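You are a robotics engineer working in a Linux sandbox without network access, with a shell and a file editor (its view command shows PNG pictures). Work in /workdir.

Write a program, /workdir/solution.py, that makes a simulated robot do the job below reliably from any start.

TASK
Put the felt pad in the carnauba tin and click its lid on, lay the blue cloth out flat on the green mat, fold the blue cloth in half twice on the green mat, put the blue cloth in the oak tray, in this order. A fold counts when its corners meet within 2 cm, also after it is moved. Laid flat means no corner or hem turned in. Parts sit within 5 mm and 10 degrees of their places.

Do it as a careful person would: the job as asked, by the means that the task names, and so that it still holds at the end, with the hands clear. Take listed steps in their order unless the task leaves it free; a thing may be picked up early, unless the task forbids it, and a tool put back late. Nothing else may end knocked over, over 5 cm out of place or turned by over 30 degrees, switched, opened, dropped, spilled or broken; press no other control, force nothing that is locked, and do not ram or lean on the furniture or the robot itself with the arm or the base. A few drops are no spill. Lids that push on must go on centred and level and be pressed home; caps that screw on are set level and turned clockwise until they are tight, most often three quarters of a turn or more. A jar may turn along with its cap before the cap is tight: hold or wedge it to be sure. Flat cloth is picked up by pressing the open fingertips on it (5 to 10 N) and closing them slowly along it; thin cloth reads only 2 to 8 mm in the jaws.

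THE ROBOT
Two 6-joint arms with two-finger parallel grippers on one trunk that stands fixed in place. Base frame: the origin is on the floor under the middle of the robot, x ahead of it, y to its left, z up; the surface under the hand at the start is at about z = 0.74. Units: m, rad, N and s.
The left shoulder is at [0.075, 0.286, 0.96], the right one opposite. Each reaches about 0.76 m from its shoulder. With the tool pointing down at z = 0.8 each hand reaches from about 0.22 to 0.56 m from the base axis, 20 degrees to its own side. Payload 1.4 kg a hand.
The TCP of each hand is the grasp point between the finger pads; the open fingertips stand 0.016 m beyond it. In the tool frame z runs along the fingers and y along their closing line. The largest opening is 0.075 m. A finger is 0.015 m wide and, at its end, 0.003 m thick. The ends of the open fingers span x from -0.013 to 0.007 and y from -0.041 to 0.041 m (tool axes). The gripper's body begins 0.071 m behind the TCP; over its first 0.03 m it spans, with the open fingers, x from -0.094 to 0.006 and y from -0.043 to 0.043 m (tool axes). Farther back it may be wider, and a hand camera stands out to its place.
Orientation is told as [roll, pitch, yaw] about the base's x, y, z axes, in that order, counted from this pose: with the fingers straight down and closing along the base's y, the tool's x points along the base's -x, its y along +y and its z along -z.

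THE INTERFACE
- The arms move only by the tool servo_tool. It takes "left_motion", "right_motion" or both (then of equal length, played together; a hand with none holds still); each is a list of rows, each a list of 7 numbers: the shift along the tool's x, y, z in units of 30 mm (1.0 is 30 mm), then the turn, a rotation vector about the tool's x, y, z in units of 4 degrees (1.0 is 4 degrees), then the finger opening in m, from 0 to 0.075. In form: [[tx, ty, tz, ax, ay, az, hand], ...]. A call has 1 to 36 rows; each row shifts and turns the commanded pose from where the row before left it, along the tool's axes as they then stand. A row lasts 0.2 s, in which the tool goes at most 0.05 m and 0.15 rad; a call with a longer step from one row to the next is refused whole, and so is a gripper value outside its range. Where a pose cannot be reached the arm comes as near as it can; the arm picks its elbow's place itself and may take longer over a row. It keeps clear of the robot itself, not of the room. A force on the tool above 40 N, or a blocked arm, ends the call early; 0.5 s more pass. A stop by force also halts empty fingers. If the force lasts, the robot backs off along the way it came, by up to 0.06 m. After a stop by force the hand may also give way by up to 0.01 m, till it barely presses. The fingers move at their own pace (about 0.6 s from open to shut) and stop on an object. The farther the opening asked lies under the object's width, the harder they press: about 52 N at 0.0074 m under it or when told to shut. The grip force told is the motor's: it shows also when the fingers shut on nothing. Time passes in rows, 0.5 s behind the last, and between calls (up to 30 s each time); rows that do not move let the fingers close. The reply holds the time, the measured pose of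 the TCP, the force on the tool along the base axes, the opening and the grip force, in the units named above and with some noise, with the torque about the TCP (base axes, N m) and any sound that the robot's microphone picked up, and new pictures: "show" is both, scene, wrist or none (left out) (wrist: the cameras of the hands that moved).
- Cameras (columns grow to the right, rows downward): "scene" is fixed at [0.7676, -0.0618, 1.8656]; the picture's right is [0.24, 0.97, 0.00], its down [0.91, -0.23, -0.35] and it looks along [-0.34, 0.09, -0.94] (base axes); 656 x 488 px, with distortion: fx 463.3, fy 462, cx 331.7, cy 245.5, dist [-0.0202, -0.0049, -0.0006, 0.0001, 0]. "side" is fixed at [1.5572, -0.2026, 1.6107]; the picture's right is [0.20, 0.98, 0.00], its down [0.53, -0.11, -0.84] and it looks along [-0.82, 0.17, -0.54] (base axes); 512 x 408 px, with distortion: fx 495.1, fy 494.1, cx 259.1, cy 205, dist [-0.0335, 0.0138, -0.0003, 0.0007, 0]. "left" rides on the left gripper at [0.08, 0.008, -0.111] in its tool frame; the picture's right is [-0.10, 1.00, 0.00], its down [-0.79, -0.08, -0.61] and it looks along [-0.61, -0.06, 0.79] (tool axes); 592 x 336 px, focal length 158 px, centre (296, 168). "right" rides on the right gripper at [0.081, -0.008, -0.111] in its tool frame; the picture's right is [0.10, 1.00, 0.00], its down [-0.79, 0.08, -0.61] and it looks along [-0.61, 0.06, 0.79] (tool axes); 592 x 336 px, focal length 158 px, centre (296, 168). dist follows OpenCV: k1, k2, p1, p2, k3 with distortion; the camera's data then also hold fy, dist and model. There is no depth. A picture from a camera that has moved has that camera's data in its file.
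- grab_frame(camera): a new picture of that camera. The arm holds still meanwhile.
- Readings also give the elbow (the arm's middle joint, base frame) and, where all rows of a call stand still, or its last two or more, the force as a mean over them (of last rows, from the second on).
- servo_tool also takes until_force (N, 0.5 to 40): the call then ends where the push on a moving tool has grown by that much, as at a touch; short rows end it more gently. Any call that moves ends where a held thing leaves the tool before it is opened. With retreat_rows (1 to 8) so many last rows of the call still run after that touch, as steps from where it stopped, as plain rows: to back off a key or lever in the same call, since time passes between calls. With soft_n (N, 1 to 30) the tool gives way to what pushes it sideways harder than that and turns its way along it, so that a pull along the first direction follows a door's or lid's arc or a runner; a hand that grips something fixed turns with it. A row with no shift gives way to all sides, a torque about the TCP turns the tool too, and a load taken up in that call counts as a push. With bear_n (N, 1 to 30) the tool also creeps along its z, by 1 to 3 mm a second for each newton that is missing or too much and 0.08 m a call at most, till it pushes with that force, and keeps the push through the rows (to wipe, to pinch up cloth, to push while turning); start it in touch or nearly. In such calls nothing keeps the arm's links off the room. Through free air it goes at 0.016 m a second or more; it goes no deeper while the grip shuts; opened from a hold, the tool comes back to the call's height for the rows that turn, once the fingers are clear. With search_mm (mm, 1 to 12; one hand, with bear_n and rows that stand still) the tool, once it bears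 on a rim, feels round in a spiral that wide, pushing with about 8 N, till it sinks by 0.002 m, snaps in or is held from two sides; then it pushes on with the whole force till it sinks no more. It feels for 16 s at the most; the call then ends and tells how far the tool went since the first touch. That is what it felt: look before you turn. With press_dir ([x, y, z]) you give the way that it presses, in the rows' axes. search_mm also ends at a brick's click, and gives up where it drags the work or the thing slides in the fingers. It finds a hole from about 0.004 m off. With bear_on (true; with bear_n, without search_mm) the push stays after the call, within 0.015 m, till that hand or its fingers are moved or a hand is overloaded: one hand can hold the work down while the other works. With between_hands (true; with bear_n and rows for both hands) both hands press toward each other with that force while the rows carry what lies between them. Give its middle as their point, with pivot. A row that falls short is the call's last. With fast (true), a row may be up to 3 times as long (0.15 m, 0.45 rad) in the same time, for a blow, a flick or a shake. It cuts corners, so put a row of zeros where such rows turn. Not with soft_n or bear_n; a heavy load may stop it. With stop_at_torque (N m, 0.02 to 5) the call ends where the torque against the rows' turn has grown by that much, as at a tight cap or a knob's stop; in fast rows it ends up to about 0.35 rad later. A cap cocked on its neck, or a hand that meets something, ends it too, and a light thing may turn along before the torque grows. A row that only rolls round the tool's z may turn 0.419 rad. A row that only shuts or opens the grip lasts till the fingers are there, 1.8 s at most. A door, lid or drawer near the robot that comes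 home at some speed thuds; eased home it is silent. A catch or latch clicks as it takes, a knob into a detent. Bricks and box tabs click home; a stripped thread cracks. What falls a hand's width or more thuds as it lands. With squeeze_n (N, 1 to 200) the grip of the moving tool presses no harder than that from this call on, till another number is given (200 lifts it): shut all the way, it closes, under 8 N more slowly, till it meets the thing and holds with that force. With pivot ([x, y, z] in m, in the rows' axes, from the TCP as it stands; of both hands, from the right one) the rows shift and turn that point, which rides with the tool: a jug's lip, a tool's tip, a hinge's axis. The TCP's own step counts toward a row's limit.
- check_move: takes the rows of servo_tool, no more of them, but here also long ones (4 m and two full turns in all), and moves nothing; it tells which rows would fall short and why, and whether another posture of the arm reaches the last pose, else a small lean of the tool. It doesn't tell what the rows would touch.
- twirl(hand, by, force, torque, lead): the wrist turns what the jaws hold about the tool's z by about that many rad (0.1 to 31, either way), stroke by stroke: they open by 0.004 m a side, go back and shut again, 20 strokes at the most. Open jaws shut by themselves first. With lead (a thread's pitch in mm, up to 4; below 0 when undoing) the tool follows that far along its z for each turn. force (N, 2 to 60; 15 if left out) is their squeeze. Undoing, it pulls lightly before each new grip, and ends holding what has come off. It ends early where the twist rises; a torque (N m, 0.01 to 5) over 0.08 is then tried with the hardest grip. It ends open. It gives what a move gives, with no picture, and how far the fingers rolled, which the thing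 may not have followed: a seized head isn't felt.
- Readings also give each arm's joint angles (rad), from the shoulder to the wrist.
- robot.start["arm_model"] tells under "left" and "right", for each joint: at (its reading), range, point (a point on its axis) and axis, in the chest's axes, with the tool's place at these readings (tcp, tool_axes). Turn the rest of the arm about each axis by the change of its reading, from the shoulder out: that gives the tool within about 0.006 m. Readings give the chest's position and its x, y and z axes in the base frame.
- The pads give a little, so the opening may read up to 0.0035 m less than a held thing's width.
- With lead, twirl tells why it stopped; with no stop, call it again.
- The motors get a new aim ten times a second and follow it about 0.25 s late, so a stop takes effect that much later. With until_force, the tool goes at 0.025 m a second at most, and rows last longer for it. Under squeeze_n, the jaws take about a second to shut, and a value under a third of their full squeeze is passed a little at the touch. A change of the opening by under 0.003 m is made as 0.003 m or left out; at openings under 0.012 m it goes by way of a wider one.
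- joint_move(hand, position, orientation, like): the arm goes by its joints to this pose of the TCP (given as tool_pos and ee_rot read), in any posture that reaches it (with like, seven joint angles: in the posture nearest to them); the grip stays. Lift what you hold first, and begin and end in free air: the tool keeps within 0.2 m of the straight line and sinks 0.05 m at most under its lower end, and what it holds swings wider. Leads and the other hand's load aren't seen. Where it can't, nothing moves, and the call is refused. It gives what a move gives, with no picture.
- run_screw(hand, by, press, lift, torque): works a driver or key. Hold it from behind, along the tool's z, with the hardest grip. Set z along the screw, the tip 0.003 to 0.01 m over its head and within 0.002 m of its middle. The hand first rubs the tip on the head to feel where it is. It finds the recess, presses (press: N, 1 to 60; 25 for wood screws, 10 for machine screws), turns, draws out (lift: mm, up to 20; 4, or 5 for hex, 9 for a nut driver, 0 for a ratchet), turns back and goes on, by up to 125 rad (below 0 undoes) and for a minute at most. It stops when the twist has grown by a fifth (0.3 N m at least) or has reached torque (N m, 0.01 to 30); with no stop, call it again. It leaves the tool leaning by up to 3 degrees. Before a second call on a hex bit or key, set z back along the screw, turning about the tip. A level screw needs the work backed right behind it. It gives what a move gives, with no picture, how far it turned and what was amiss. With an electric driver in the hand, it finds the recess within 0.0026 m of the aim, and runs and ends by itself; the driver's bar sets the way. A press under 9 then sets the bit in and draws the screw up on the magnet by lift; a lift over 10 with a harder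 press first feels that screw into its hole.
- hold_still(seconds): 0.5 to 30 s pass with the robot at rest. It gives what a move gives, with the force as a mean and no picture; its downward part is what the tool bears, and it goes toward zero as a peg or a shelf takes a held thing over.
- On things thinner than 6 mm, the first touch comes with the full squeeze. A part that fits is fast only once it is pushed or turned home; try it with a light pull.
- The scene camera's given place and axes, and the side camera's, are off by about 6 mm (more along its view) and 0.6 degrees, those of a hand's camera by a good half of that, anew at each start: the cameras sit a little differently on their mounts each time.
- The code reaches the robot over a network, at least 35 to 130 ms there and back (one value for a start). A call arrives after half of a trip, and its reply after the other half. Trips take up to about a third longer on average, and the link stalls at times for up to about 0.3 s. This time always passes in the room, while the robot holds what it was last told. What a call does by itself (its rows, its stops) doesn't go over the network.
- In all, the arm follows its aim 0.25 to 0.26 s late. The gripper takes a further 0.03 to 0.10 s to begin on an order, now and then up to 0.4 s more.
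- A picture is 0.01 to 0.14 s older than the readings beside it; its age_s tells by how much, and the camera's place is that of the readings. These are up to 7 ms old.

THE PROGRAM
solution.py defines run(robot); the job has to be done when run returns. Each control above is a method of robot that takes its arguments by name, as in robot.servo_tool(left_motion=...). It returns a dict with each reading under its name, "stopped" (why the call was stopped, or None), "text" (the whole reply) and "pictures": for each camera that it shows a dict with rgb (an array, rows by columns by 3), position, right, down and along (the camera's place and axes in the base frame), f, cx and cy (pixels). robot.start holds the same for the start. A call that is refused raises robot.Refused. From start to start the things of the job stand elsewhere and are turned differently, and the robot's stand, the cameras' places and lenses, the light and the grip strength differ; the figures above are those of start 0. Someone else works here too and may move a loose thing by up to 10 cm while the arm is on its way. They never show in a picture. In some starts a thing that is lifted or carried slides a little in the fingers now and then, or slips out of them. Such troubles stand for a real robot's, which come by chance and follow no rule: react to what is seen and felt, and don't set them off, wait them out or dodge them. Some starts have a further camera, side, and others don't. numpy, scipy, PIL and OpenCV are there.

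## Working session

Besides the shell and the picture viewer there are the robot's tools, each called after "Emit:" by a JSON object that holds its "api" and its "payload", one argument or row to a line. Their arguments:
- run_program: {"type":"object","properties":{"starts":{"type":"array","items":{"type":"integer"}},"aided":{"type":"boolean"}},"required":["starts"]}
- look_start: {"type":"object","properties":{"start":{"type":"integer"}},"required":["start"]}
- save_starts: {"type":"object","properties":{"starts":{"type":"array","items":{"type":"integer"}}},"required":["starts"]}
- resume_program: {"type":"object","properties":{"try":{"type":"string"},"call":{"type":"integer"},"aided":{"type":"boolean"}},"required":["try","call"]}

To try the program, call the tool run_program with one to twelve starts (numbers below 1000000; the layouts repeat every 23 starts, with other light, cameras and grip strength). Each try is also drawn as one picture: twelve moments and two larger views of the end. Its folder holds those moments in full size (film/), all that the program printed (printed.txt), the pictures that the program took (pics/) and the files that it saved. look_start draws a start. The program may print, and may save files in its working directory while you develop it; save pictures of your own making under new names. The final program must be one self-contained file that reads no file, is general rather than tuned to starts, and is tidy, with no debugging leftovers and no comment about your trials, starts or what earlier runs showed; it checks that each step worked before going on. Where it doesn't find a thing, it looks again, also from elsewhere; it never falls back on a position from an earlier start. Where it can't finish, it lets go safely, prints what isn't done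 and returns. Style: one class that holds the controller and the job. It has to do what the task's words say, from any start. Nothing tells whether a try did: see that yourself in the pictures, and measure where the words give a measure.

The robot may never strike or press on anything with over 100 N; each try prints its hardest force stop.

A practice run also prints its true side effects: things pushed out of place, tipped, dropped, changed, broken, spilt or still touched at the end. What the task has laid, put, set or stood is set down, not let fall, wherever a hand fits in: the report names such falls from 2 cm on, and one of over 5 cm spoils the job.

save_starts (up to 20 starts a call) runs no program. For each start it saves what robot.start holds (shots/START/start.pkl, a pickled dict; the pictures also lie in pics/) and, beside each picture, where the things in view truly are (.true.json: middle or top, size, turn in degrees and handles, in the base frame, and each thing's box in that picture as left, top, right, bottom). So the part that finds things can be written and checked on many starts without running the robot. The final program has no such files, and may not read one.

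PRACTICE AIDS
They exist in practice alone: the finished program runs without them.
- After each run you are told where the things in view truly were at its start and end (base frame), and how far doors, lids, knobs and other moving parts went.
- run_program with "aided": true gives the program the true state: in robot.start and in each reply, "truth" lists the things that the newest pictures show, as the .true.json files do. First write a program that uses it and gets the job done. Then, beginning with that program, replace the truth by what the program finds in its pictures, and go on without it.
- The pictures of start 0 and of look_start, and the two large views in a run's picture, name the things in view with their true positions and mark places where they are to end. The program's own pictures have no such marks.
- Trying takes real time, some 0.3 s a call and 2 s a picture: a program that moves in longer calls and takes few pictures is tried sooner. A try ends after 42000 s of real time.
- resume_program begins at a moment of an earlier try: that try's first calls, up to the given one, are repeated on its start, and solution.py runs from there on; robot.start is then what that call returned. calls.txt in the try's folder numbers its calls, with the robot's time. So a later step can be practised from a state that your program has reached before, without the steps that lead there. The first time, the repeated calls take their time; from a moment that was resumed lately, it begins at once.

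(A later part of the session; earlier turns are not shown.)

View /workdir/view/m.png

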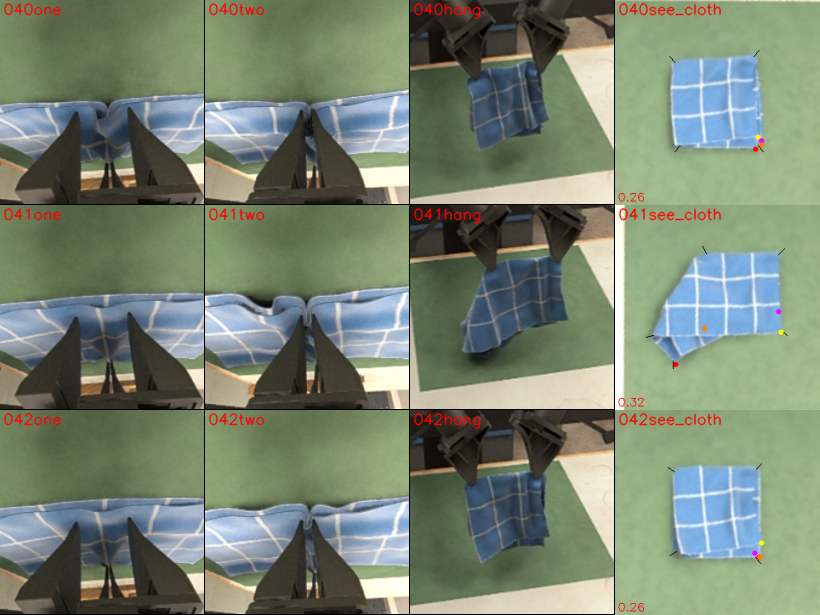

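```bash
cd /workdir && wc -l src/* dev/*.py && cat build.sh && cat src/10_head.py src/20_geom.py src/30_vision.py
```

```text
   54 src/10_head.py
  212 src/20_geom.py
  153 src/30_vision.py
   92 src/42_cloth_vision.py
  229 src/50_ctrl.py
   23 src/60_tray.py
  230 src/70_cloth.py
    3 src/90_tail.py
   12 dev/a.py
   53 dev/cal.py
   25 dev/cal2.py
   12 dev/cal3.py
   16 dev/cal4.py
   19 dev/cal5.py
   16 dev/col.py
   17 dev/cv.py
    4 dev/ed.py
   67 dev/ex.py
    8 dev/fl.py
   81 dev/fold1.py
   20 dev/fr.py
   14 dev/fv.py
   10 dev/fv2.py
   66 dev/harness.py
   27 dev/kin.py
   21 dev/kp.py
   17 dev/kp2.py
   20 dev/lay.py
   28 dev/lib.py
   13 dev/mont.py
   12 dev/ov.py
   18 dev/reach2.py
   14 dev/st.py
   10 dev/sv.py
   25 dev/tips.py
    6 dev/wv.py
 1647 total
#!/bin/bash
cd /workdir; cat src/*.py > job.py; python3 -c "import job"
"""Packs a waxing kit away: pad into the tin, lid on, cloth laid flat, folded twice, into the tray.

The mat's edges tie the scene camera and both arms into one frame, in which all places are told.
A pose is a 4 x 4 matrix with the tool's axes and the point between the fingertips.
"""
from collections import namedtuple
from contextlib import suppress
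from itertools import permutations, product

import cv2
import numpy as np
from scipy import ndimage
from scipy.interpolate import interp1d
from scipy.optimize import least_squares
from scipy.spatial.transform import Rotation

# The things of the job (m).
TABLE = 0.74
MAT = 0.44
CLOTH = 0.325
TRAY_FLOOR, TRAY_TOP = TABLE + 0.008, TABLE + 0.032
TRAY_OUTER, TRAY_INNER, TRAY_LEDGE = 0.114, 0.104, 0.198  # from the middle of its well
PAD_RADIUS, PAD_HEIGHT = 0.019, 0.019
TIN_RADIUS, TIN_HEIGHT = 0.026, 0.042
LID_RADIUS, LID_HEIGHT = 0.0283, 0.023

# The robot.
SIDE = {"left": 1, "right": -1}
OTHER = {"left": "right", "right": "left"}
OPEN, PINCH = 0.075, 0.038
INSET = 0.02  # from a corner of the cloth to the pinch
ROW_TIME, ROW_SHIFT, ROW_TURN, MOST_ROWS = 0.2, 0.03, np.radians(4), 36
UPPER_ARM, FOREARM, WRIST, ELBOW_SET = 0.264, 0.2522, 0.074, 0.2405
TIP_BEYOND_TCP = 0.016
TIP_FROM_WRIST = np.array([0.0441, 0.0, 0.1664 + TIP_BEYOND_TCP])
HAND_CAMERA = np.array([0.081, 0.0, -0.128])
OPEN_TIPS = np.array([[0.0058, -0.0395, 0.0], [0.0058, 0.0395, 0.0]])  # as the hand's camera sees them
JOINTS_LOW = np.array([-1.4, -1.2, 0.75, -1.45, 0.2, -1.95])
JOINTS_HIGH = np.array([1.4, 1.9, 2.9, 1.47, 2.95, 1.95])
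JOINTS_SPARE = np.array([0.1, 0.1, 0.15, 0.06, 0.1, 0.1])
JOINT_STIFFNESS = np.array([80.0, 80.0, 80.0, 10.0, 10.0, 10.0])  # N m / rad
TILTS = sorted(0.04 * np.arange(-16, 43), key=abs)
FINGERS_DOWN = np.diag([-1.0, 1.0, -1.0])
UP = np.array([0.0, 0.0, 1.0])

# How an arm differs from its readings: joint offsets (6), sag (4), shift and turn of its
# mount (6), shift and turn of its camera (6). What is usual, and the spread about that.
USUAL_ERRORS = np.r_[0, 0.004, 0.009, 0, 0, 0, 0.001, 0, 0.0073, 0.002, 0, 0, 0, 0, -0.018, 0, np.zeros(6)]
ERROR_SPREAD = np.r_[0.006, 0.008, 0.008, 0.06, 0.02, 0.04, 0.0003, 0.0005, 0.001, 0.0015,
                     0.025, 0.02, 0.005, 0.003, 0.004, 0.01, 0.0025, 0.0025, 0.004, 0.006, 0.006, 0.006]

Tip = namedtuple("Tip", "place angle inward yaw", defaults=[None])  # yaw: of the hand, if it matters


# ---------------------------------------------------------------- geometry

def turn(axis, angle):
    """Rotation about the x, y or z axis."""
    i, j = {"x": (1, 2), "y": (2, 0), "z": (0, 1)}[axis]
    matrix = np.eye(3)
    matrix[i, i] = matrix[j, j] = np.cos(angle)
    matrix[j, i], matrix[i, j] = np.sin(angle), -np.sin(angle)
    return matrix


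def pose_of(point, axes):
    pose = np.eye(4)
    pose[:3, :3], pose[:3, 3] = axes, point
    return pose


def nudge(values):
    """The pose made by a shift and a rotation vector."""
    return pose_of(values[:3], cv2.Rodrigues(np.array(values[3:6], float))[0])


def placed(pose, point):
    return pose_of(point, pose[:3, :3])


def shifted(pose, shift):
    return placed(pose, pose[:3, 3] + shift)


def raised(poses, height):
    return {hand: shifted(pose, height * UP) for hand, pose in poses.items()}


def yaw_of(pose):
    """The heading of a tool, counted as if it were swung upright."""
    axes = pose[:3, :3] @ FINGERS_DOWN
    return np.arctan2(axes[1, 0] - axes[0, 1], axes[0, 0] + axes[1, 1])


def carried(pose, points):
    return np.asarray(points) @ pose[:3, :3].T + pose[:3, 3]


def turn_between(first, second):
    return Rotation.from_matrix(first[:3, :3].T @ second[:3, :3]).as_rotvec()


def blend(first, second, part):
    axes = first[:3, :3] @ cv2.Rodrigues(turn_between(first, second) * part)[0]
    return pose_of(first[:3, 3] * (1 - part) + second[:3, 3] * part, axes)


def at_height(points, height):
    points = np.asarray(points, float)[..., :2]
    return np.concatenate([points, np.full(points.shape[:-1] + (1,), height)], axis=-1)


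def length(vectors):
    return np.linalg.norm(vectors, axis=-1)


def unit(vectors):
    return vectors / (length(vectors)[..., None] + 1e-12)


def heading(angle):
    return np.stack([np.cos(angle), np.sin(angle)], axis=-1)


def bearing(vector):
    return np.arctan2(vector[..., 1], vector[..., 0])


def wrapped(angle, period=2 * np.pi):
    return (angle + period / 2) % period - period / 2


def from_frame(frame, points):
    """Points told in a frame (x, y, yaw) on the table, as places on the table."""
    return np.asarray(points) @ turn("z", frame[2])[:2, :2].T + frame[:2]


def into_frame(frame, points):
    return (np.asarray(points)[..., :2] - frame[:2]) @ turn("z", frame[2])[:2, :2]


def rectangle(frame, size):
    """Corners in the order near right, far right, far left, near left (at yaw 0)."""
    return from_frame(frame, np.array([[-1, -1], [1, -1], [1, 1], [-1, 1]]) * np.asarray(size) / 2)


def line_between(poses):
    """The middle, bearing and length of the line from the right hand's pose to the left's."""
    left, right = (poses[hand][:2, 3] for hand in SIDE)
    return (left + right) / 2, bearing(left - right), length(left - right)


def sides_of(corners):
    return zip(corners, np.roll(corners, -1, axis=0))


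def aside(first, second, points):
    """How far points lie to the left of the line from first to second."""
    return (points - first) @ heading(bearing(second - first) + np.pi / 2)


# ---------------------------------------------------------------- arms

def shoulder(hand):
    return np.array([0.06, 0.3 * SIDE[hand], 0.96])


def arm_pose(hand, joints):
    side = SIDE[hand]
    slopes = np.array([joints[1], joints[1] + joints[2] - ELBOW_SET, joints[1:4].sum()])
    links = np.array([UPPER_ARM, FOREARM, WRIST])
    swing = turn("z", -side * joints[0])
    wrist = swing @ [0.02 + links @ np.sin(slopes), 0, links @ np.cos(slopes)]
    axes = (swing @ turn("y", slopes[2] - np.pi) @ turn("x", side * (joints[4] - np.pi / 2))
            @ turn("z", side * joints[5]) @ FINGERS_DOWN)
    return pose_of(shoulder(hand) + wrist + axes @ TIP_FROM_WRIST, axes)


def arm_joints(hand, pose):
    side = SIDE[hand]
    wrist = carried(pose, -TIP_FROM_WRIST) - shoulder(hand)
    swing = bearing(wrist)
    axes = turn("z", -swing) @ pose[:3, :3] @ FINGERS_DOWN
    lean = -np.arctan2(axes[0, 2], axes[2, 2])
    tilt = -np.arcsin(np.clip(axes[1, 2], -1, 1))
    roll = np.arctan2(axes[1, 0], axes[1, 1])
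    out = length(wrist[:2]) - 0.02 - WRIST * np.sin(lean)
    up = wrist[2] + WRIST * np.cos(lean)
    cosine = (out ** 2 + up ** 2 - UPPER_ARM ** 2 - FOREARM ** 2) / (2 * UPPER_ARM * FOREARM)
    bend = np.arccos(np.clip(cosine, -1, 1))
    lift = np.arctan2(out, up) - np.arctan2(FOREARM * np.sin(bend), UPPER_ARM + FOREARM * np.cos(bend))
    elbow = bend + ELBOW_SET
    return np.array([-side * swing, lift, elbow, np.pi - lean - lift - elbow,
                     np.pi / 2 + side * tilt, side * roll])


def reaches(hand, pose):
    joints = arm_joints(hand, pose)
    return bool((joints > JOINTS_LOW).all() and (joints < JOINTS_HIGH).all())


def within_limits(hand, pose):
    return arm_pose(hand, np.clip(arm_joints(hand, pose), JOINTS_LOW - JOINTS_SPARE, JOINTS_HIGH + JOINTS_SPARE))


def has_room(pose):
    """Whether a hand and its camera keep clear of the bench and of the robot's chest."""
    (x, y, z), camera = pose[:3, 3], carried(pose, HAND_CAMERA)
    off_chest = z > 0.9 or min(abs(y), abs(camera[1])) > 0.48 or (x > 0.235 and camera[0] > 0.183)
    return off_chest and camera[2] > TABLE + 0.03


def true_pose(hand, joints, errors):
    """Where the hand is when its joints read so."""
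    wrist_load = 1.3 * np.sin(joints[1:4].sum())
    elbow_load = wrist_load + 5 * np.sin(joints[1] + joints[2] - ELBOW_SET)
    shoulder_load = elbow_load + 8 * np.sin(joints[1])
    sag = [0, errors[6] * shoulder_load, errors[7] * elbow_load,
           errors[8] * wrist_load + errors[9] * np.tanh(10 * wrist_load), 0, 0]
    pose = shifted(arm_pose(hand, joints + errors[:6] + sag), -shoulder(hand))
    return shifted(nudge(errors[10:16]) @ pose, shoulder(hand))


def pushing(hand, pose, force):
    """The aim at which the soft joints bear on the fingertips with this force, and with no other."""
    joints = arm_joints(hand, pose)
    levers = [(arm_pose(hand, joints + 1e-4 * step) - arm_pose(hand, joints))[:3, 3] / 1e-4 for step in np.eye(6)]
    return arm_pose(hand, joints + np.array(levers) @ force / JOINT_STIFFNESS)


def row_between(first, second, opening):
    """The row of servo_tool that leads from one pose to the next."""
    tcp = [0, 0, -TIP_BEYOND_TCP]
    shift = (carried(second, tcp) - carried(first, tcp)) @ first[:3, :3]
    return np.r_[shift / ROW_SHIFT, turn_between(first, second) / ROW_TURN, np.clip(opening, 0, OPEN)].tolist()


def rows_between(first, second, speed):
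    return 1 + int(max(length(second[:3, 3] - first[:3, 3]) / (speed * ROW_TIME),
                       length(turn_between(first, second)) / 0.14))


def calmed(track):
    """A track of (pose, opening) averaged over one swing of the hanging cloth, so that it sets off none."""
    track = track[:1] + track + track[-1:] * 2
    points = ndimage.uniform_filter1d([pose[:3, 3] for pose, _ in track], 5, axis=0, mode="nearest")
    return [(placed(pose, point), opening) for (pose, opening), point in zip(track, points)]


def outward(hand, point):
    return bearing(np.asarray(point)[:2] - shoulder(hand)[:2])


def leaning(point, yaw, lean):
    """Fingertips level with each other, leaning from straight down toward the heading yaw."""
    return pose_of(point, turn("z", yaw) @ turn("y", -lean) @ FINGERS_DOWN)


def turned(pose, angle):
    return pose_of(pose[:3, 3], turn("z", angle) @ pose[:3, :3])


def tilted(pose, toward, angle):
    return pose_of(pose[:3, 3], turn("z", toward) @ turn("y", -angle) @ turn("z", -toward) @ pose[:3, :3])


# ---------------------------------------------------------------- pictures

def camera_pose(picture):
    axes = np.array([picture["right"], picture["down"], picture["along"]]).T
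    return pose_of(picture["position"], Rotation.from_matrix(axes).as_matrix())


def distorted(view, flat):
    k1, k2, p1, p2, k3 = view["dist"]
    x, y = flat[..., 0], flat[..., 1]
    r2 = x * x + y * y
    scale = 1 + r2 * (k1 + r2 * (k2 + r2 * k3))
    return np.stack([x * scale + 2 * p1 * x * y + p2 * (r2 + 2 * x * x),
                     y * scale + 2 * p2 * x * y + p1 * (r2 + 2 * y * y)], axis=-1)


def project(view, points):
    local = carried(np.linalg.inv(view["pose"]), points)
    flat = local[..., :2] / np.maximum(local[..., 2:], 1e-3)
    return (distorted(view, flat) if view["dist"].any() else flat) * view["focal"] + view["centre"]


def sight_lines(view, pixels):
    """Rays through the pixels, in the camera's axes."""
    seen = (np.asarray(pixels, float) - view["centre"]) / view["focal"]
    flat = seen.copy()
    for _ in range(4 if view["dist"].any() else 0):
        flat += seen - distorted(view, flat)
    return at_height(flat, 1.0)


def on_plane(view, pixels, height):
    rays = sight_lines(view, pixels) @ view["pose"][:3, :3].T
    origin = view["pose"][:3, 3]
    return (origin + rays * (height - origin[2]) / np.minimum(rays[..., 2:], -1e-3))[..., :2]


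def sample(image, pixels):
    """The image at a 2-D array of pixel places; NaN outside of it."""
    return cv2.remap(image.astype(np.float32), pixels.astype(np.float32), None, cv2.INTER_LINEAR,
                     borderMode=cv2.BORDER_CONSTANT, borderValue=(np.nan,) * 4)


def grid(middle, reach, step):
    """A square of places on the table; its rows run with x, its columns with y."""
    line = np.arange(-reach, reach + step / 2, step)
    return np.stack(np.meshgrid(line, line, indexing="ij"), axis=-1) + np.asarray(middle)[:2]


def pixel_grid(view):
    return np.moveaxis(np.indices(view["rgb"].shape[:2])[::-1], 0, -1)


def chroma(rgb):
    """Logarithms of red and of blue against green."""
    logs = np.log(cv2.GaussianBlur(rgb, (0, 0), 0.7) + 6)
    return logs[..., ::2] - logs[..., 1:2]


def disc(radius):
    return cv2.getStructuringElement(cv2.MORPH_ELLIPSE, (2 * int(radius) + 1,) * 2)


def morph(mask, operation, radius):
    return cv2.morphologyEx(mask.astype(np.uint8), operation, disc(radius)) > 0


def largest_patch(mask):
    labels, count = ndimage.label(mask)
    return labels == 1 + np.bincount(labels.ravel())[1:].argmax() if count else mask


def outlines(mask):
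    found = cv2.findContours(mask.astype(np.uint8), cv2.RETR_EXTERNAL, cv2.CHAIN_APPROX_NONE)[0]
    return [line[:, 0].astype(float) for line in sorted(found, key=len, reverse=True)]


def over_bench(view):
    places = on_plane(view, pixel_grid(view), TABLE)
    return (abs(places[..., 0] - 0.52) < 0.36) & (abs(places[..., 1] + 0.08) < 0.55)


def mat_tint(view, mat):
    """The mat's colour in this camera, found as what is greener than the bench; None if unseen."""
    colours, light, bench = chroma(view["rgb"]), view["rgb"].min(axis=2), over_bench(view)
    if bench.sum() < 2000:
        return None
    white = np.median(colours[bench & (light >= np.percentile(light[bench], 85))], axis=0)
    green = bench & (colours < white - 0.05).all(axis=2) & (light > 40)
    if mat is not None:
        green &= abs(into_frame(mat, on_plane(view, pixel_grid(view), TABLE))).max(axis=2) < MAT / 2
    return np.median(colours[green], axis=0) if green.sum() > 2500 else None


def mat_edge(view):
    """Pixels, to a fraction, where the mat borders on the bare bench."""
    green = (length(view["colour"]) < 0.09) & over_bench(view) & (view["grey"] > 40)
    steps = np.arange(-4, 4.01, 0.25)
    found = [np.empty((0, 2))]
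    for line in outlines(morph(green, cv2.MORPH_OPEN, 2)):
        if len(line) < 60:
            break
        normal = unit(np.roll(line, -4, axis=0) - np.roll(line, 4, axis=0))[:, ::-1] * [-1, 1]
        across = line[:, None] + steps[:, None] * normal[:, None]
        grey, beyond = sample(view["grey"], across), sample(view["colour"], across)[:, -3]
        dark, bright = grey[:, :5].mean(axis=1), grey[:, -6:].mean(axis=1)
        good = (bright > 1.2 * dark) & (beyond > 0.03).all(axis=1) & np.isfinite(grey).all(axis=1)
        rise = (grey[good] - dark[good, None]) / (bright - dark)[good, None]
        offset = steps[-1] + 0.125 - 0.25 * np.clip(2 * rise - 0.5, 0, 1).sum(axis=1)
        found.append(line[good] + offset[:, None] * normal[good])
    found = np.concatenate(found)
    return found[::max(1, len(found) // 70)]


def off_mat_edge(pose, rays, mat):
    """By what angle each ray of a camera passes the nearest edge of the mat."""
    corners = carried(np.linalg.inv(pose), at_height(rectangle(mat, MAT), TABLE))
    normals = np.cross(corners, np.roll(corners, -1, axis=0))
    misses = rays @ (normals / length(normals[:, :2])[:, None]).T
    return misses[np.arange(len(rays)), abs(misses).argmin(axis=1)]


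def find_mat(view):
    """The mat's frame; None unless enough of its edge shows."""
    edge = on_plane(view, mat_edge(view), TABLE)
    if len(edge) < 40:
        return None
    bounds = np.percentile(edge, [4, 96], axis=0)

    def misfit(frame):
        return abs(into_frame(frame, edge)).max(axis=1) - MAT / 2

    fits = [least_squares(misfit, [*middle, yaw], loss="cauchy", f_scale=0.004)
            for middle in (bounds[0] + MAT / 2, bounds[1] - MAT / 2) for yaw in (-0.4, 0, 0.4)]
    best = min(fits, key=lambda fit: fit.cost)
    return np.r_[best.x[:2], wrapped(best.x[2], np.pi / 2)] if np.median(abs(best.fun)) < 0.006 else None


def gripper_shape(views, expected):
    """The open gripper's pixels in its own camera, and those of its two fingertips."""
    grey = np.percentile([view["grey"] for view in views], 70, axis=0)
    tips = []
    for column, row in expected.astype(int):
        patch = cv2.resize(grey[row - 16:row + 25, column - 20:column + 21], None, fx=4, fy=4,
                           interpolation=cv2.INTER_CUBIC)
        dark, bright = np.percentile(patch[-20:], 10), np.median(patch[:50])
        rows, columns = np.nonzero(largest_patch(patch < (dark + bright) / 2))
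        end = np.array([columns[rows < rows.min() + 6].mean() + 0.5, rows.min()])
        tips.append(end / 4 - 0.5 + [column - 20, row - 16])
    body = largest_patch(morph(grey < 0.6 * dark + 0.4 * bright, cv2.MORPH_OPEN, 1))
    return morph(ndimage.binary_fill_holes(body), cv2.MORPH_DILATE, 4), np.array(tips)
```

```bash
cd /workdir && cat src/42_cloth_vision.py src/50_ctrl.py src/60_tray.py
```

```text
# ---------------------------------------------------------------- the cloth in pictures

def blue_on(view, places, height=TABLE + 0.003):
    return sample(view["blue"], project(view, at_height(places, height))) > 0.28


def cloth_outline(view, mat):
    """Places 2 mm apart round the cloth, anticlockwise; None if it does not show."""
    places = grid(mat[:2] + [0.0, 0.05], 0.6, 0.002)
    blue = blue_on(view, places) & (into_frame(mat, places)[..., 0] > -MAT / 2 - 0.05)
    mask = largest_patch(morph(morph(blue, cv2.MORPH_OPEN, 1), cv2.MORPH_CLOSE, 5))
    if mask.sum() < 1000:
        return None
    line = ndimage.gaussian_filter1d(outlines(mask)[0], 1.5, axis=0, mode="wrap")
    line = places[0, 0] + 0.002 * line[:, ::-1]
    along = np.cumsum(length(line - np.roll(line, 1, axis=0)))
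    steps = np.arange(0, along[-1], 0.002)
    return np.stack([np.interp(steps, along, part, period=along[-1]) for part in line.T], axis=-1)


def spread_of(outline):
    """The share of the cloth's area that its outline covers."""
    return cv2.contourArea(outline.astype(np.float32)) / CLOTH ** 2


def tips_of(outline):
    """Where the outline juts out: place, inner angle and the way inward."""
    ahead = unit(np.roll(outline, -20, axis=0) - np.roll(outline, -4, axis=0))
    behind = unit(np.roll(outline, 20, axis=0) - np.roll(outline, 4, axis=0))
    angles = (bearing(behind) - bearing(ahead)) % (2 * np.pi)
    chords = length(np.roll(outline, -14, axis=0) - np.roll(outline, 14, axis=0))
    sharpest = (chords == ndimage.minimum_filter1d(chords, 21, mode="wrap")) & (angles < 2.6)
    return [Tip(outline[index], angles[index], heading(bearing(ahead[index]) + angles[index] / 2))
            for index in np.flatnonzero(sharpest)]


def four_corners(outline):
    """Corners of the four straight sides that fit the outline, and how far it strays from them."""
    box = cv2.boxPoints(cv2.minAreaRect(outline.astype(np.float32) * 1000)) / 1000
    corners = box[np.argsort(bearing(box - box.mean(axis=0)))].astype(float)
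    corners = np.roll(corners, -np.argmax([unit(second - first)[0] for first, second in sides_of(corners)]), axis=0)
    for _ in range(3):
        gaps = abs(np.array([aside(first, second, outline) for first, second in sides_of(corners)]))
        lines = []
        for side in range(4):
            points = outline[gaps.argmin(axis=0) == side].astype(np.float32) * 1000
            if len(points) < 10:
                return corners, CLOTH
            dx, dy, x, y = cv2.fitLine(points, cv2.DIST_L1, 0, 0.01, 0.01).ravel()
            lines.append([dy, -dx, (dx * y - dy * x) / 1000])
        crossings = np.cross(np.roll(lines, 1, axis=0), lines)
        if abs(crossings[:, 2]).min() < 0.5:
            return corners, CLOTH
        corners = (crossings[:, :2] / crossings[:, 2:]).astype(float)
    return corners, max(gaps.min(axis=0).max(), 0.7 * length(outline[:, None] - corners).min(axis=0).max())


def corner_tip(corners, index):
    ways = unit(corners[[index - 1, (index + 1) % 4]] - corners[index])
    return Tip(corners[index], np.pi / 2, unit(ways.sum(axis=0)))


def side_middle(view, first, second):
    """The middle of a side of the cloth: at the woven stripe next to halfway, where one shows."""
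    middle, along = (first + second) / 2, unit(second - first)
    steps, depths = np.arange(-0.024, 0.0241, 0.001), np.linspace(0.008, 0.03, 12)
    places = middle + steps[:, None, None] * along + depths[:, None] * heading(bearing(along) + np.pi / 2)
    light = sample(view["rgb"][..., 0], project(view, at_height(places, TABLE + 0.004))).mean(axis=1)
    light = ndimage.gaussian_filter1d(light, 2)
    return middle + steps[light.argmax()] * along * (light.max() > 1.15 * np.median(light))


def halving_line(view, corners, facing):
    """A tip for each hand at the middles of the left and right sides; the hands face each other or the same way."""
    right, left = side_middle(view, *corners[:2]), side_middle(view, *corners[2:])
    across = unit(right - left)
    return {"left": Tip(left, np.pi, across, bearing(across)),
            "right": Tip(right, np.pi, -across, bearing(-across if facing else across))}


def misshape(outline, size):
    """How far an outline is from a rectangle of this size along x and y."""
    corners, stray = four_corners(outline)
    sides = length(np.roll(corners, -1, axis=0) - corners)
    return max(stray, abs(sides - np.tile(size, 2)).max() / 2)


def laying(drop):
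    """Distances from the end, and heights, at which to lay down cloth that hangs so far, and draw it taut."""
    return (drop + 0.07, drop + 0.04), (drop + 0.045, drop - 0.015), (0.1, 0.04), (0.0, 0.005)


# ---------------------------------------------------------------- controller and job

class Job:
    """Drives both arms and does the job. A step that cannot be finished raises RuntimeError."""

    def __init__(self, robot):
        self.robot = robot
        self.note(robot.start)
        self.aim = dict(self.read)
        self.grips = {}
        self.mount = {}
        self.opening = {hand: OPEN for hand in SIDE}
        self.errors = {hand: USUAL_ERRORS.copy() for hand in SIDE}
        self.scene_error = np.zeros(6)
        self.tint = {}
        self.gripper = {}
        self.mat = None
        self.tray = None

    # ------------------------------------------------------------ moving

    def note(self, reply):
        self.reading, self.read = reply, {}
        for hand in SIDE:
            axes = Rotation.from_euler("xyz", reply[hand + "_ee_rot"]).as_matrix() @ FINGERS_DOWN
            self.read[hand] = pose_of(reply[hand + "_tool_pos"] + TIP_BEYOND_TCP * axes[:, 2], axes)

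    def corrected(self, hand, read):
        return true_pose(hand, arm_joints(hand, read), self.errors[hand])

    def as_read(self, hand, pose):
        """What the arm reads when the hand is truly at this pose."""
        read = pose
        for _ in range(3):
            joints = arm_joints(hand, read)
            read = arm_pose(hand, joints) @ np.linalg.inv(true_pose(hand, joints, self.errors[hand])) @ pose
        return read

    def pose(self, hand):
        return self.corrected(hand, self.read[hand])

    def aimed(self, hand):
        return self.corrected(hand, self.aim[hand])

    def tip(self, hand):
        return self.pose(hand)[:3, 3]

    def width(self, hand):
        return self.reading[hand + "_gripper_width"]

    def can_reach(self, hand, pose):
        return has_room(pose) and reaches(hand, self.as_read(hand, pose))

    def reaching(self, hand, point, lean=0.1, yaw=None):
        """A pose with level fingertips that leans as near to the given angle as the arm allows, or None."""
        yaw = outward(hand, point) if yaw is None else yaw
        poses = (leaning(point, yaw, lean + more) for more in TILTS)
        return next((pose for pose in poses if self.can_reach(hand, pose)), None)

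    def nearest_to(self, hand, pose):
        """The pose in reach that comes nearest to this one: tilted if need be, else drawn in."""
        inward = at_height(unit([0.4, 0.3 * SIDE[hand]] - pose[:2, 3]), 0)
        for back, tilt in product(np.arange(0, 0.3, 0.01), TILTS):
            near = tilted(shifted(pose, back * inward), outward(hand, pose[:3, 3]), tilt)
            roll = SIDE[hand] * arm_joints(hand, near)[5]
            near = near @ nudge([0, 0, 0, 0, 0, roll - np.clip(roll, -1.8, 1.8)])
            if reaches(hand, near) and self.can_reach(hand, near):
                return near
        raise RuntimeError("a place lies out of reach")

    def play(self, tracks, **options):
        """Sends each hand's list of (pose as read, opening); tells whether it ran to its end."""
        for first in range(0, len(next(iter(tracks.values()))), MOST_ROWS):
            motions = {}
            for hand, track in tracks.items():
                motions[hand + "_motion"] = []
                for pose, opening in track[first:first + MOST_ROWS]:
                    motions[hand + "_motion"].append(row_between(self.aim[hand], pose, opening))
                    self.aim[hand], self.opening[hand] = pose, opening
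            self.note(self.robot.servo_tool(**motions, **options))
            if self.reading["stopped"] or "out of reach" in self.reading["text"]:
                for hand in tracks:
                    self.aim_here(hand)
                return False
        return True

    def aim_here(self, hand):
        """Makes the hand's present pose its aim, which is unknown after a call that ended early."""
        self.aim[hand] = self.read[hand]
        with suppress(self.robot.Refused):
            self.note(self.robot.joint_move(hand=hand, position=self.reading[hand + "_tool_pos"],
                                            orientation=self.reading[hand + "_ee_rot"],
                                            like=self.reading[hand + "_joint angles"]))

    def move(self, ways, speed=0.22, opening=None, rows=1, rest=0, calm=False, **options):
        """Moves hands together, each straight through its list of poses (None: stay).

        The fingers go to the opening over the first stretch; a stretch has at least so many rows.
        """
        tracks = {hand: [] for hand in ways}
        now = {hand: (self.aim[hand], self.opening[hand]) for hand in ways}
        for stretch in zip(*ways.values()):
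            goals = {hand: now[hand][0] if pose is None else within_limits(hand, self.as_read(hand, pose))
                     for hand, pose in zip(ways, stretch)}
            count = max(rows, *(rows_between(now[hand][0], goal, speed) for hand, goal in goals.items()))
            for hand, goal in goals.items():
                pose, gap = now[hand]
                change = 0 if opening is None else opening - gap
                tracks[hand] += [(blend(pose, goal, row / count), gap + change * row / count)
                                 for row in range(1, count + 1)]
                now[hand] = tracks[hand][-1]
        if calm:
            tracks = {hand: calmed([(self.aim[hand], self.opening[hand])] + track) for hand, track in tracks.items()}
        return self.play({hand: track + track[-1:] * rest for hand, track in tracks.items()}, **options)

    def go(self, hand, *poses, **options):
        return self.move({hand: poses}, **options)

    def settle(self, goals, within=0.0015, tries=3):
        """Works off what friction leaves between free hands and goals near them."""
        for _ in range(tries):
            misses = {hand: goal[:3, 3] - self.tip(hand) for hand, goal in goals.items()}
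            misses = {hand: miss for hand, miss in misses.items() if within < length(miss) < 0.03}
            if not misses:
                return
            self.play({hand: [(shifted(self.aim[hand], 0.85 * miss), self.opening[hand])] * 2
                       for hand, miss in misses.items()})

    def travel(self, goals, height=TABLE + 0.11, **options):
        """Takes hands to their goals, crossing the bench at no less than this height."""
        ways = {}
        for hand, goal in goals.items():
            start = self.aimed(hand)
            joints = np.linspace(arm_joints(hand, start), arm_joints(hand, goal), 4)
            way = [start] + [arm_pose(hand, between) for between in joints[1:-1]] + [goal]
            ways[hand] = [shifted(pose, UP * max(0, height - pose[2, 3])) for pose in way] + [goal]
        return self.move(ways, **options)

    def park(self, *hands):
        """Opens the hands and swings them out to the sides, clear of the scene camera's view."""
        goals = {hand: self.reaching(hand, [0.18, 0.55 * SIDE[hand], 0.98]) for hand in hands or SIDE}
        goals = {hand: goal for hand, goal in goals.items() if length(goal[:3, 3] - self.tip(hand)) > 0.03}
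        if goals:
            self.travel(goals, opening=OPEN)

    # ------------------------------------------------------------ looking

    def look(self, camera):
        picture = self.robot.grab_frame(camera=camera)["pictures"][camera]
        rgb = np.asarray(picture["rgb"], np.float32)
        dist = picture.get("dist")
        view = {"rgb": rgb, "grey": rgb.mean(axis=2), "pose": camera_pose(picture),
                "focal": np.array([picture["f"], picture.get("fy") or picture["f"]]),
                "centre": np.array([picture["cx"], picture["cy"]]),
                "dist": np.zeros(5) if dist is None else np.array(dist, float),
                "blind": self.gripper.get(camera, np.zeros(rgb.shape[:2], bool))}
        if camera in SIDE:
            mount = self.mount.setdefault(camera, np.linalg.inv(self.read[camera]) @ view["pose"])
            self.read[camera] = view["pose"] @ np.linalg.inv(mount)  # a hand may creep on after a call
            view["joints"] = arm_joints(camera, self.read[camera])
            view["pose"] = self.pose(camera) @ mount @ nudge(self.errors[camera][16:])
        else:
            view["pose"] = view["pose"] @ nudge(self.scene_error)
        if self.tint.get(camera) is None:
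            self.tint[camera] = mat_tint(view, self.mat)
        tint = self.tint[camera]
        view["colour"] = chroma(rgb) - ((-0.15, -0.22) if tint is None else tint)
        view["blue"] = view["colour"][..., 1] - view["colour"][..., 0]
        return view

    def calibrate(self):
        """Finds the mat, then fits the scene camera and both arms to its edges."""
        for hand in SIDE:
            self.look(hand)
        self.park()
        for _ in range(3):
            self.tint.clear()
            view = self.look("scene")
            self.mat = find_mat(view)
            if self.mat is not None:
                break
        else:
            raise RuntimeError("the green mat was not found")
        self.fit_scene_camera(view)
        views = {hand: [] for hand in SIDE}
        for ahead, aside, height, twist, lean in ((-0.08, 0.32, 0.15, -0.7, 0.0), (0.1, 0.22, 0.16, -0.3, 0.3),
                                                  (0.0, 0.15, 0.2, 0.8, 0.2), (-0.1, 0.15, 0.16, 0.2, -0.1),
                                                  (-0.1, 0.2, 0.13, -0.1, 0.6)):
            goals = {}
            for hand, side in SIDE.items():
                point = at_height(from_frame(self.mat, [ahead, aside * side]), TABLE + height)
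                goals[hand] = self.nearest_to(hand, leaning(point, outward(hand, point) + twist * side, lean))
            self.travel(goals, rest=1)
            for hand in SIDE:
                views[hand].append(self.look(hand))
        for hand in SIDE:
            self.fit_arm(hand, views[hand])

    def fit_scene_camera(self, view):
        rays = sight_lines(view, mat_edge(view))
        spread = np.array([0.006, 0.006, 0.012, 0.01, 0.01, 0.01])

        def misfit(error):
            pixels = off_mat_edge(view["pose"] @ nudge(error * spread), rays, self.mat) * view["focal"][0]
            return np.r_[2 * pixels, error]

        self.scene_error = spread * least_squares(misfit, np.zeros(6), loss="soft_l1").x

    def fit_arm(self, hand, views):
        mount = self.mount[hand]
        self.gripper[hand], tips = gripper_shape(views, project({**views[0], "pose": mount}, OPEN_TIPS))
        sightings = [(view["joints"], sight_lines(view, mat_edge(view))) for view in views]

        def misfit(scaled, tolerance):
            errors = USUAL_ERRORS + ERROR_SPREAD * scaled
            camera = mount @ nudge(errors[16:])
            pixels = views[0]["focal"][0] * np.concatenate(
                [off_mat_edge(true_pose(hand, joints, errors) @ camera, rays, self.mat)
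                 for joints, rays in sightings])
            off_tips = project({**views[0], "pose": camera}, OPEN_TIPS) - tips
            return np.r_[scaled, 3 * off_tips.ravel(), 0.6 * tolerance * np.arctan(pixels / tolerance)]

        scaled = np.zeros(len(USUAL_ERRORS))
        for tolerance in (15, 4, 1.5):
            fit = least_squares(misfit, scaled, args=(tolerance,), ftol=1e-3, max_nfev=15)
            scaled = fit.x
        self.errors[hand] = USUAL_ERRORS + ERROR_SPREAD * scaled
        return np.median(abs(fit.fun[len(scaled):])) / 0.6

    # ------------------------------------------------------------ the tray

    def slide_tray(self, shift):
        """Takes the tray by the wall that lies most in line with its middle and slides it over the bench."""
        grips = [(from_frame(self.tray, 0.109 * heading(side) + along * heading(side + np.pi / 2)), side)
                 for side in np.pi * np.array([0.5, 1, 1.5]) for along in np.linspace(-0.07, 0.07, 8)]
        middle = from_frame(self.tray, [0.04, 0])
        for place, side in sorted(grips, key=lambda grip: abs(aside(middle, middle + shift, grip[0]))):
            facing = outward("right", place + shift / 2)
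            yaw = facing + wrapped(self.tray[2] + side + np.pi / 2 - facing, np.pi)
            start, end = (self.reaching("right", at_height(point, TRAY_FLOOR + 0.009), yaw=yaw)
                          for point in (place, place + shift))
            if start is not None and end is not None:
                self.travel({"right": shifted(start, 0.03 * UP)}, opening=0.04)
                self.settle({"right": shifted(start, 0.03 * UP)}, within=0.003)
                self.go("right", start, speed=0.08)
                self.go("right", None, opening=0.0, squeeze_n=200)
                if self.width("right") > 0.004:
                    self.go("right", end, speed=0.06)
                    self.settle({"right": end}, within=0.003, tries=1)
                self.let_go("right")
                return
```

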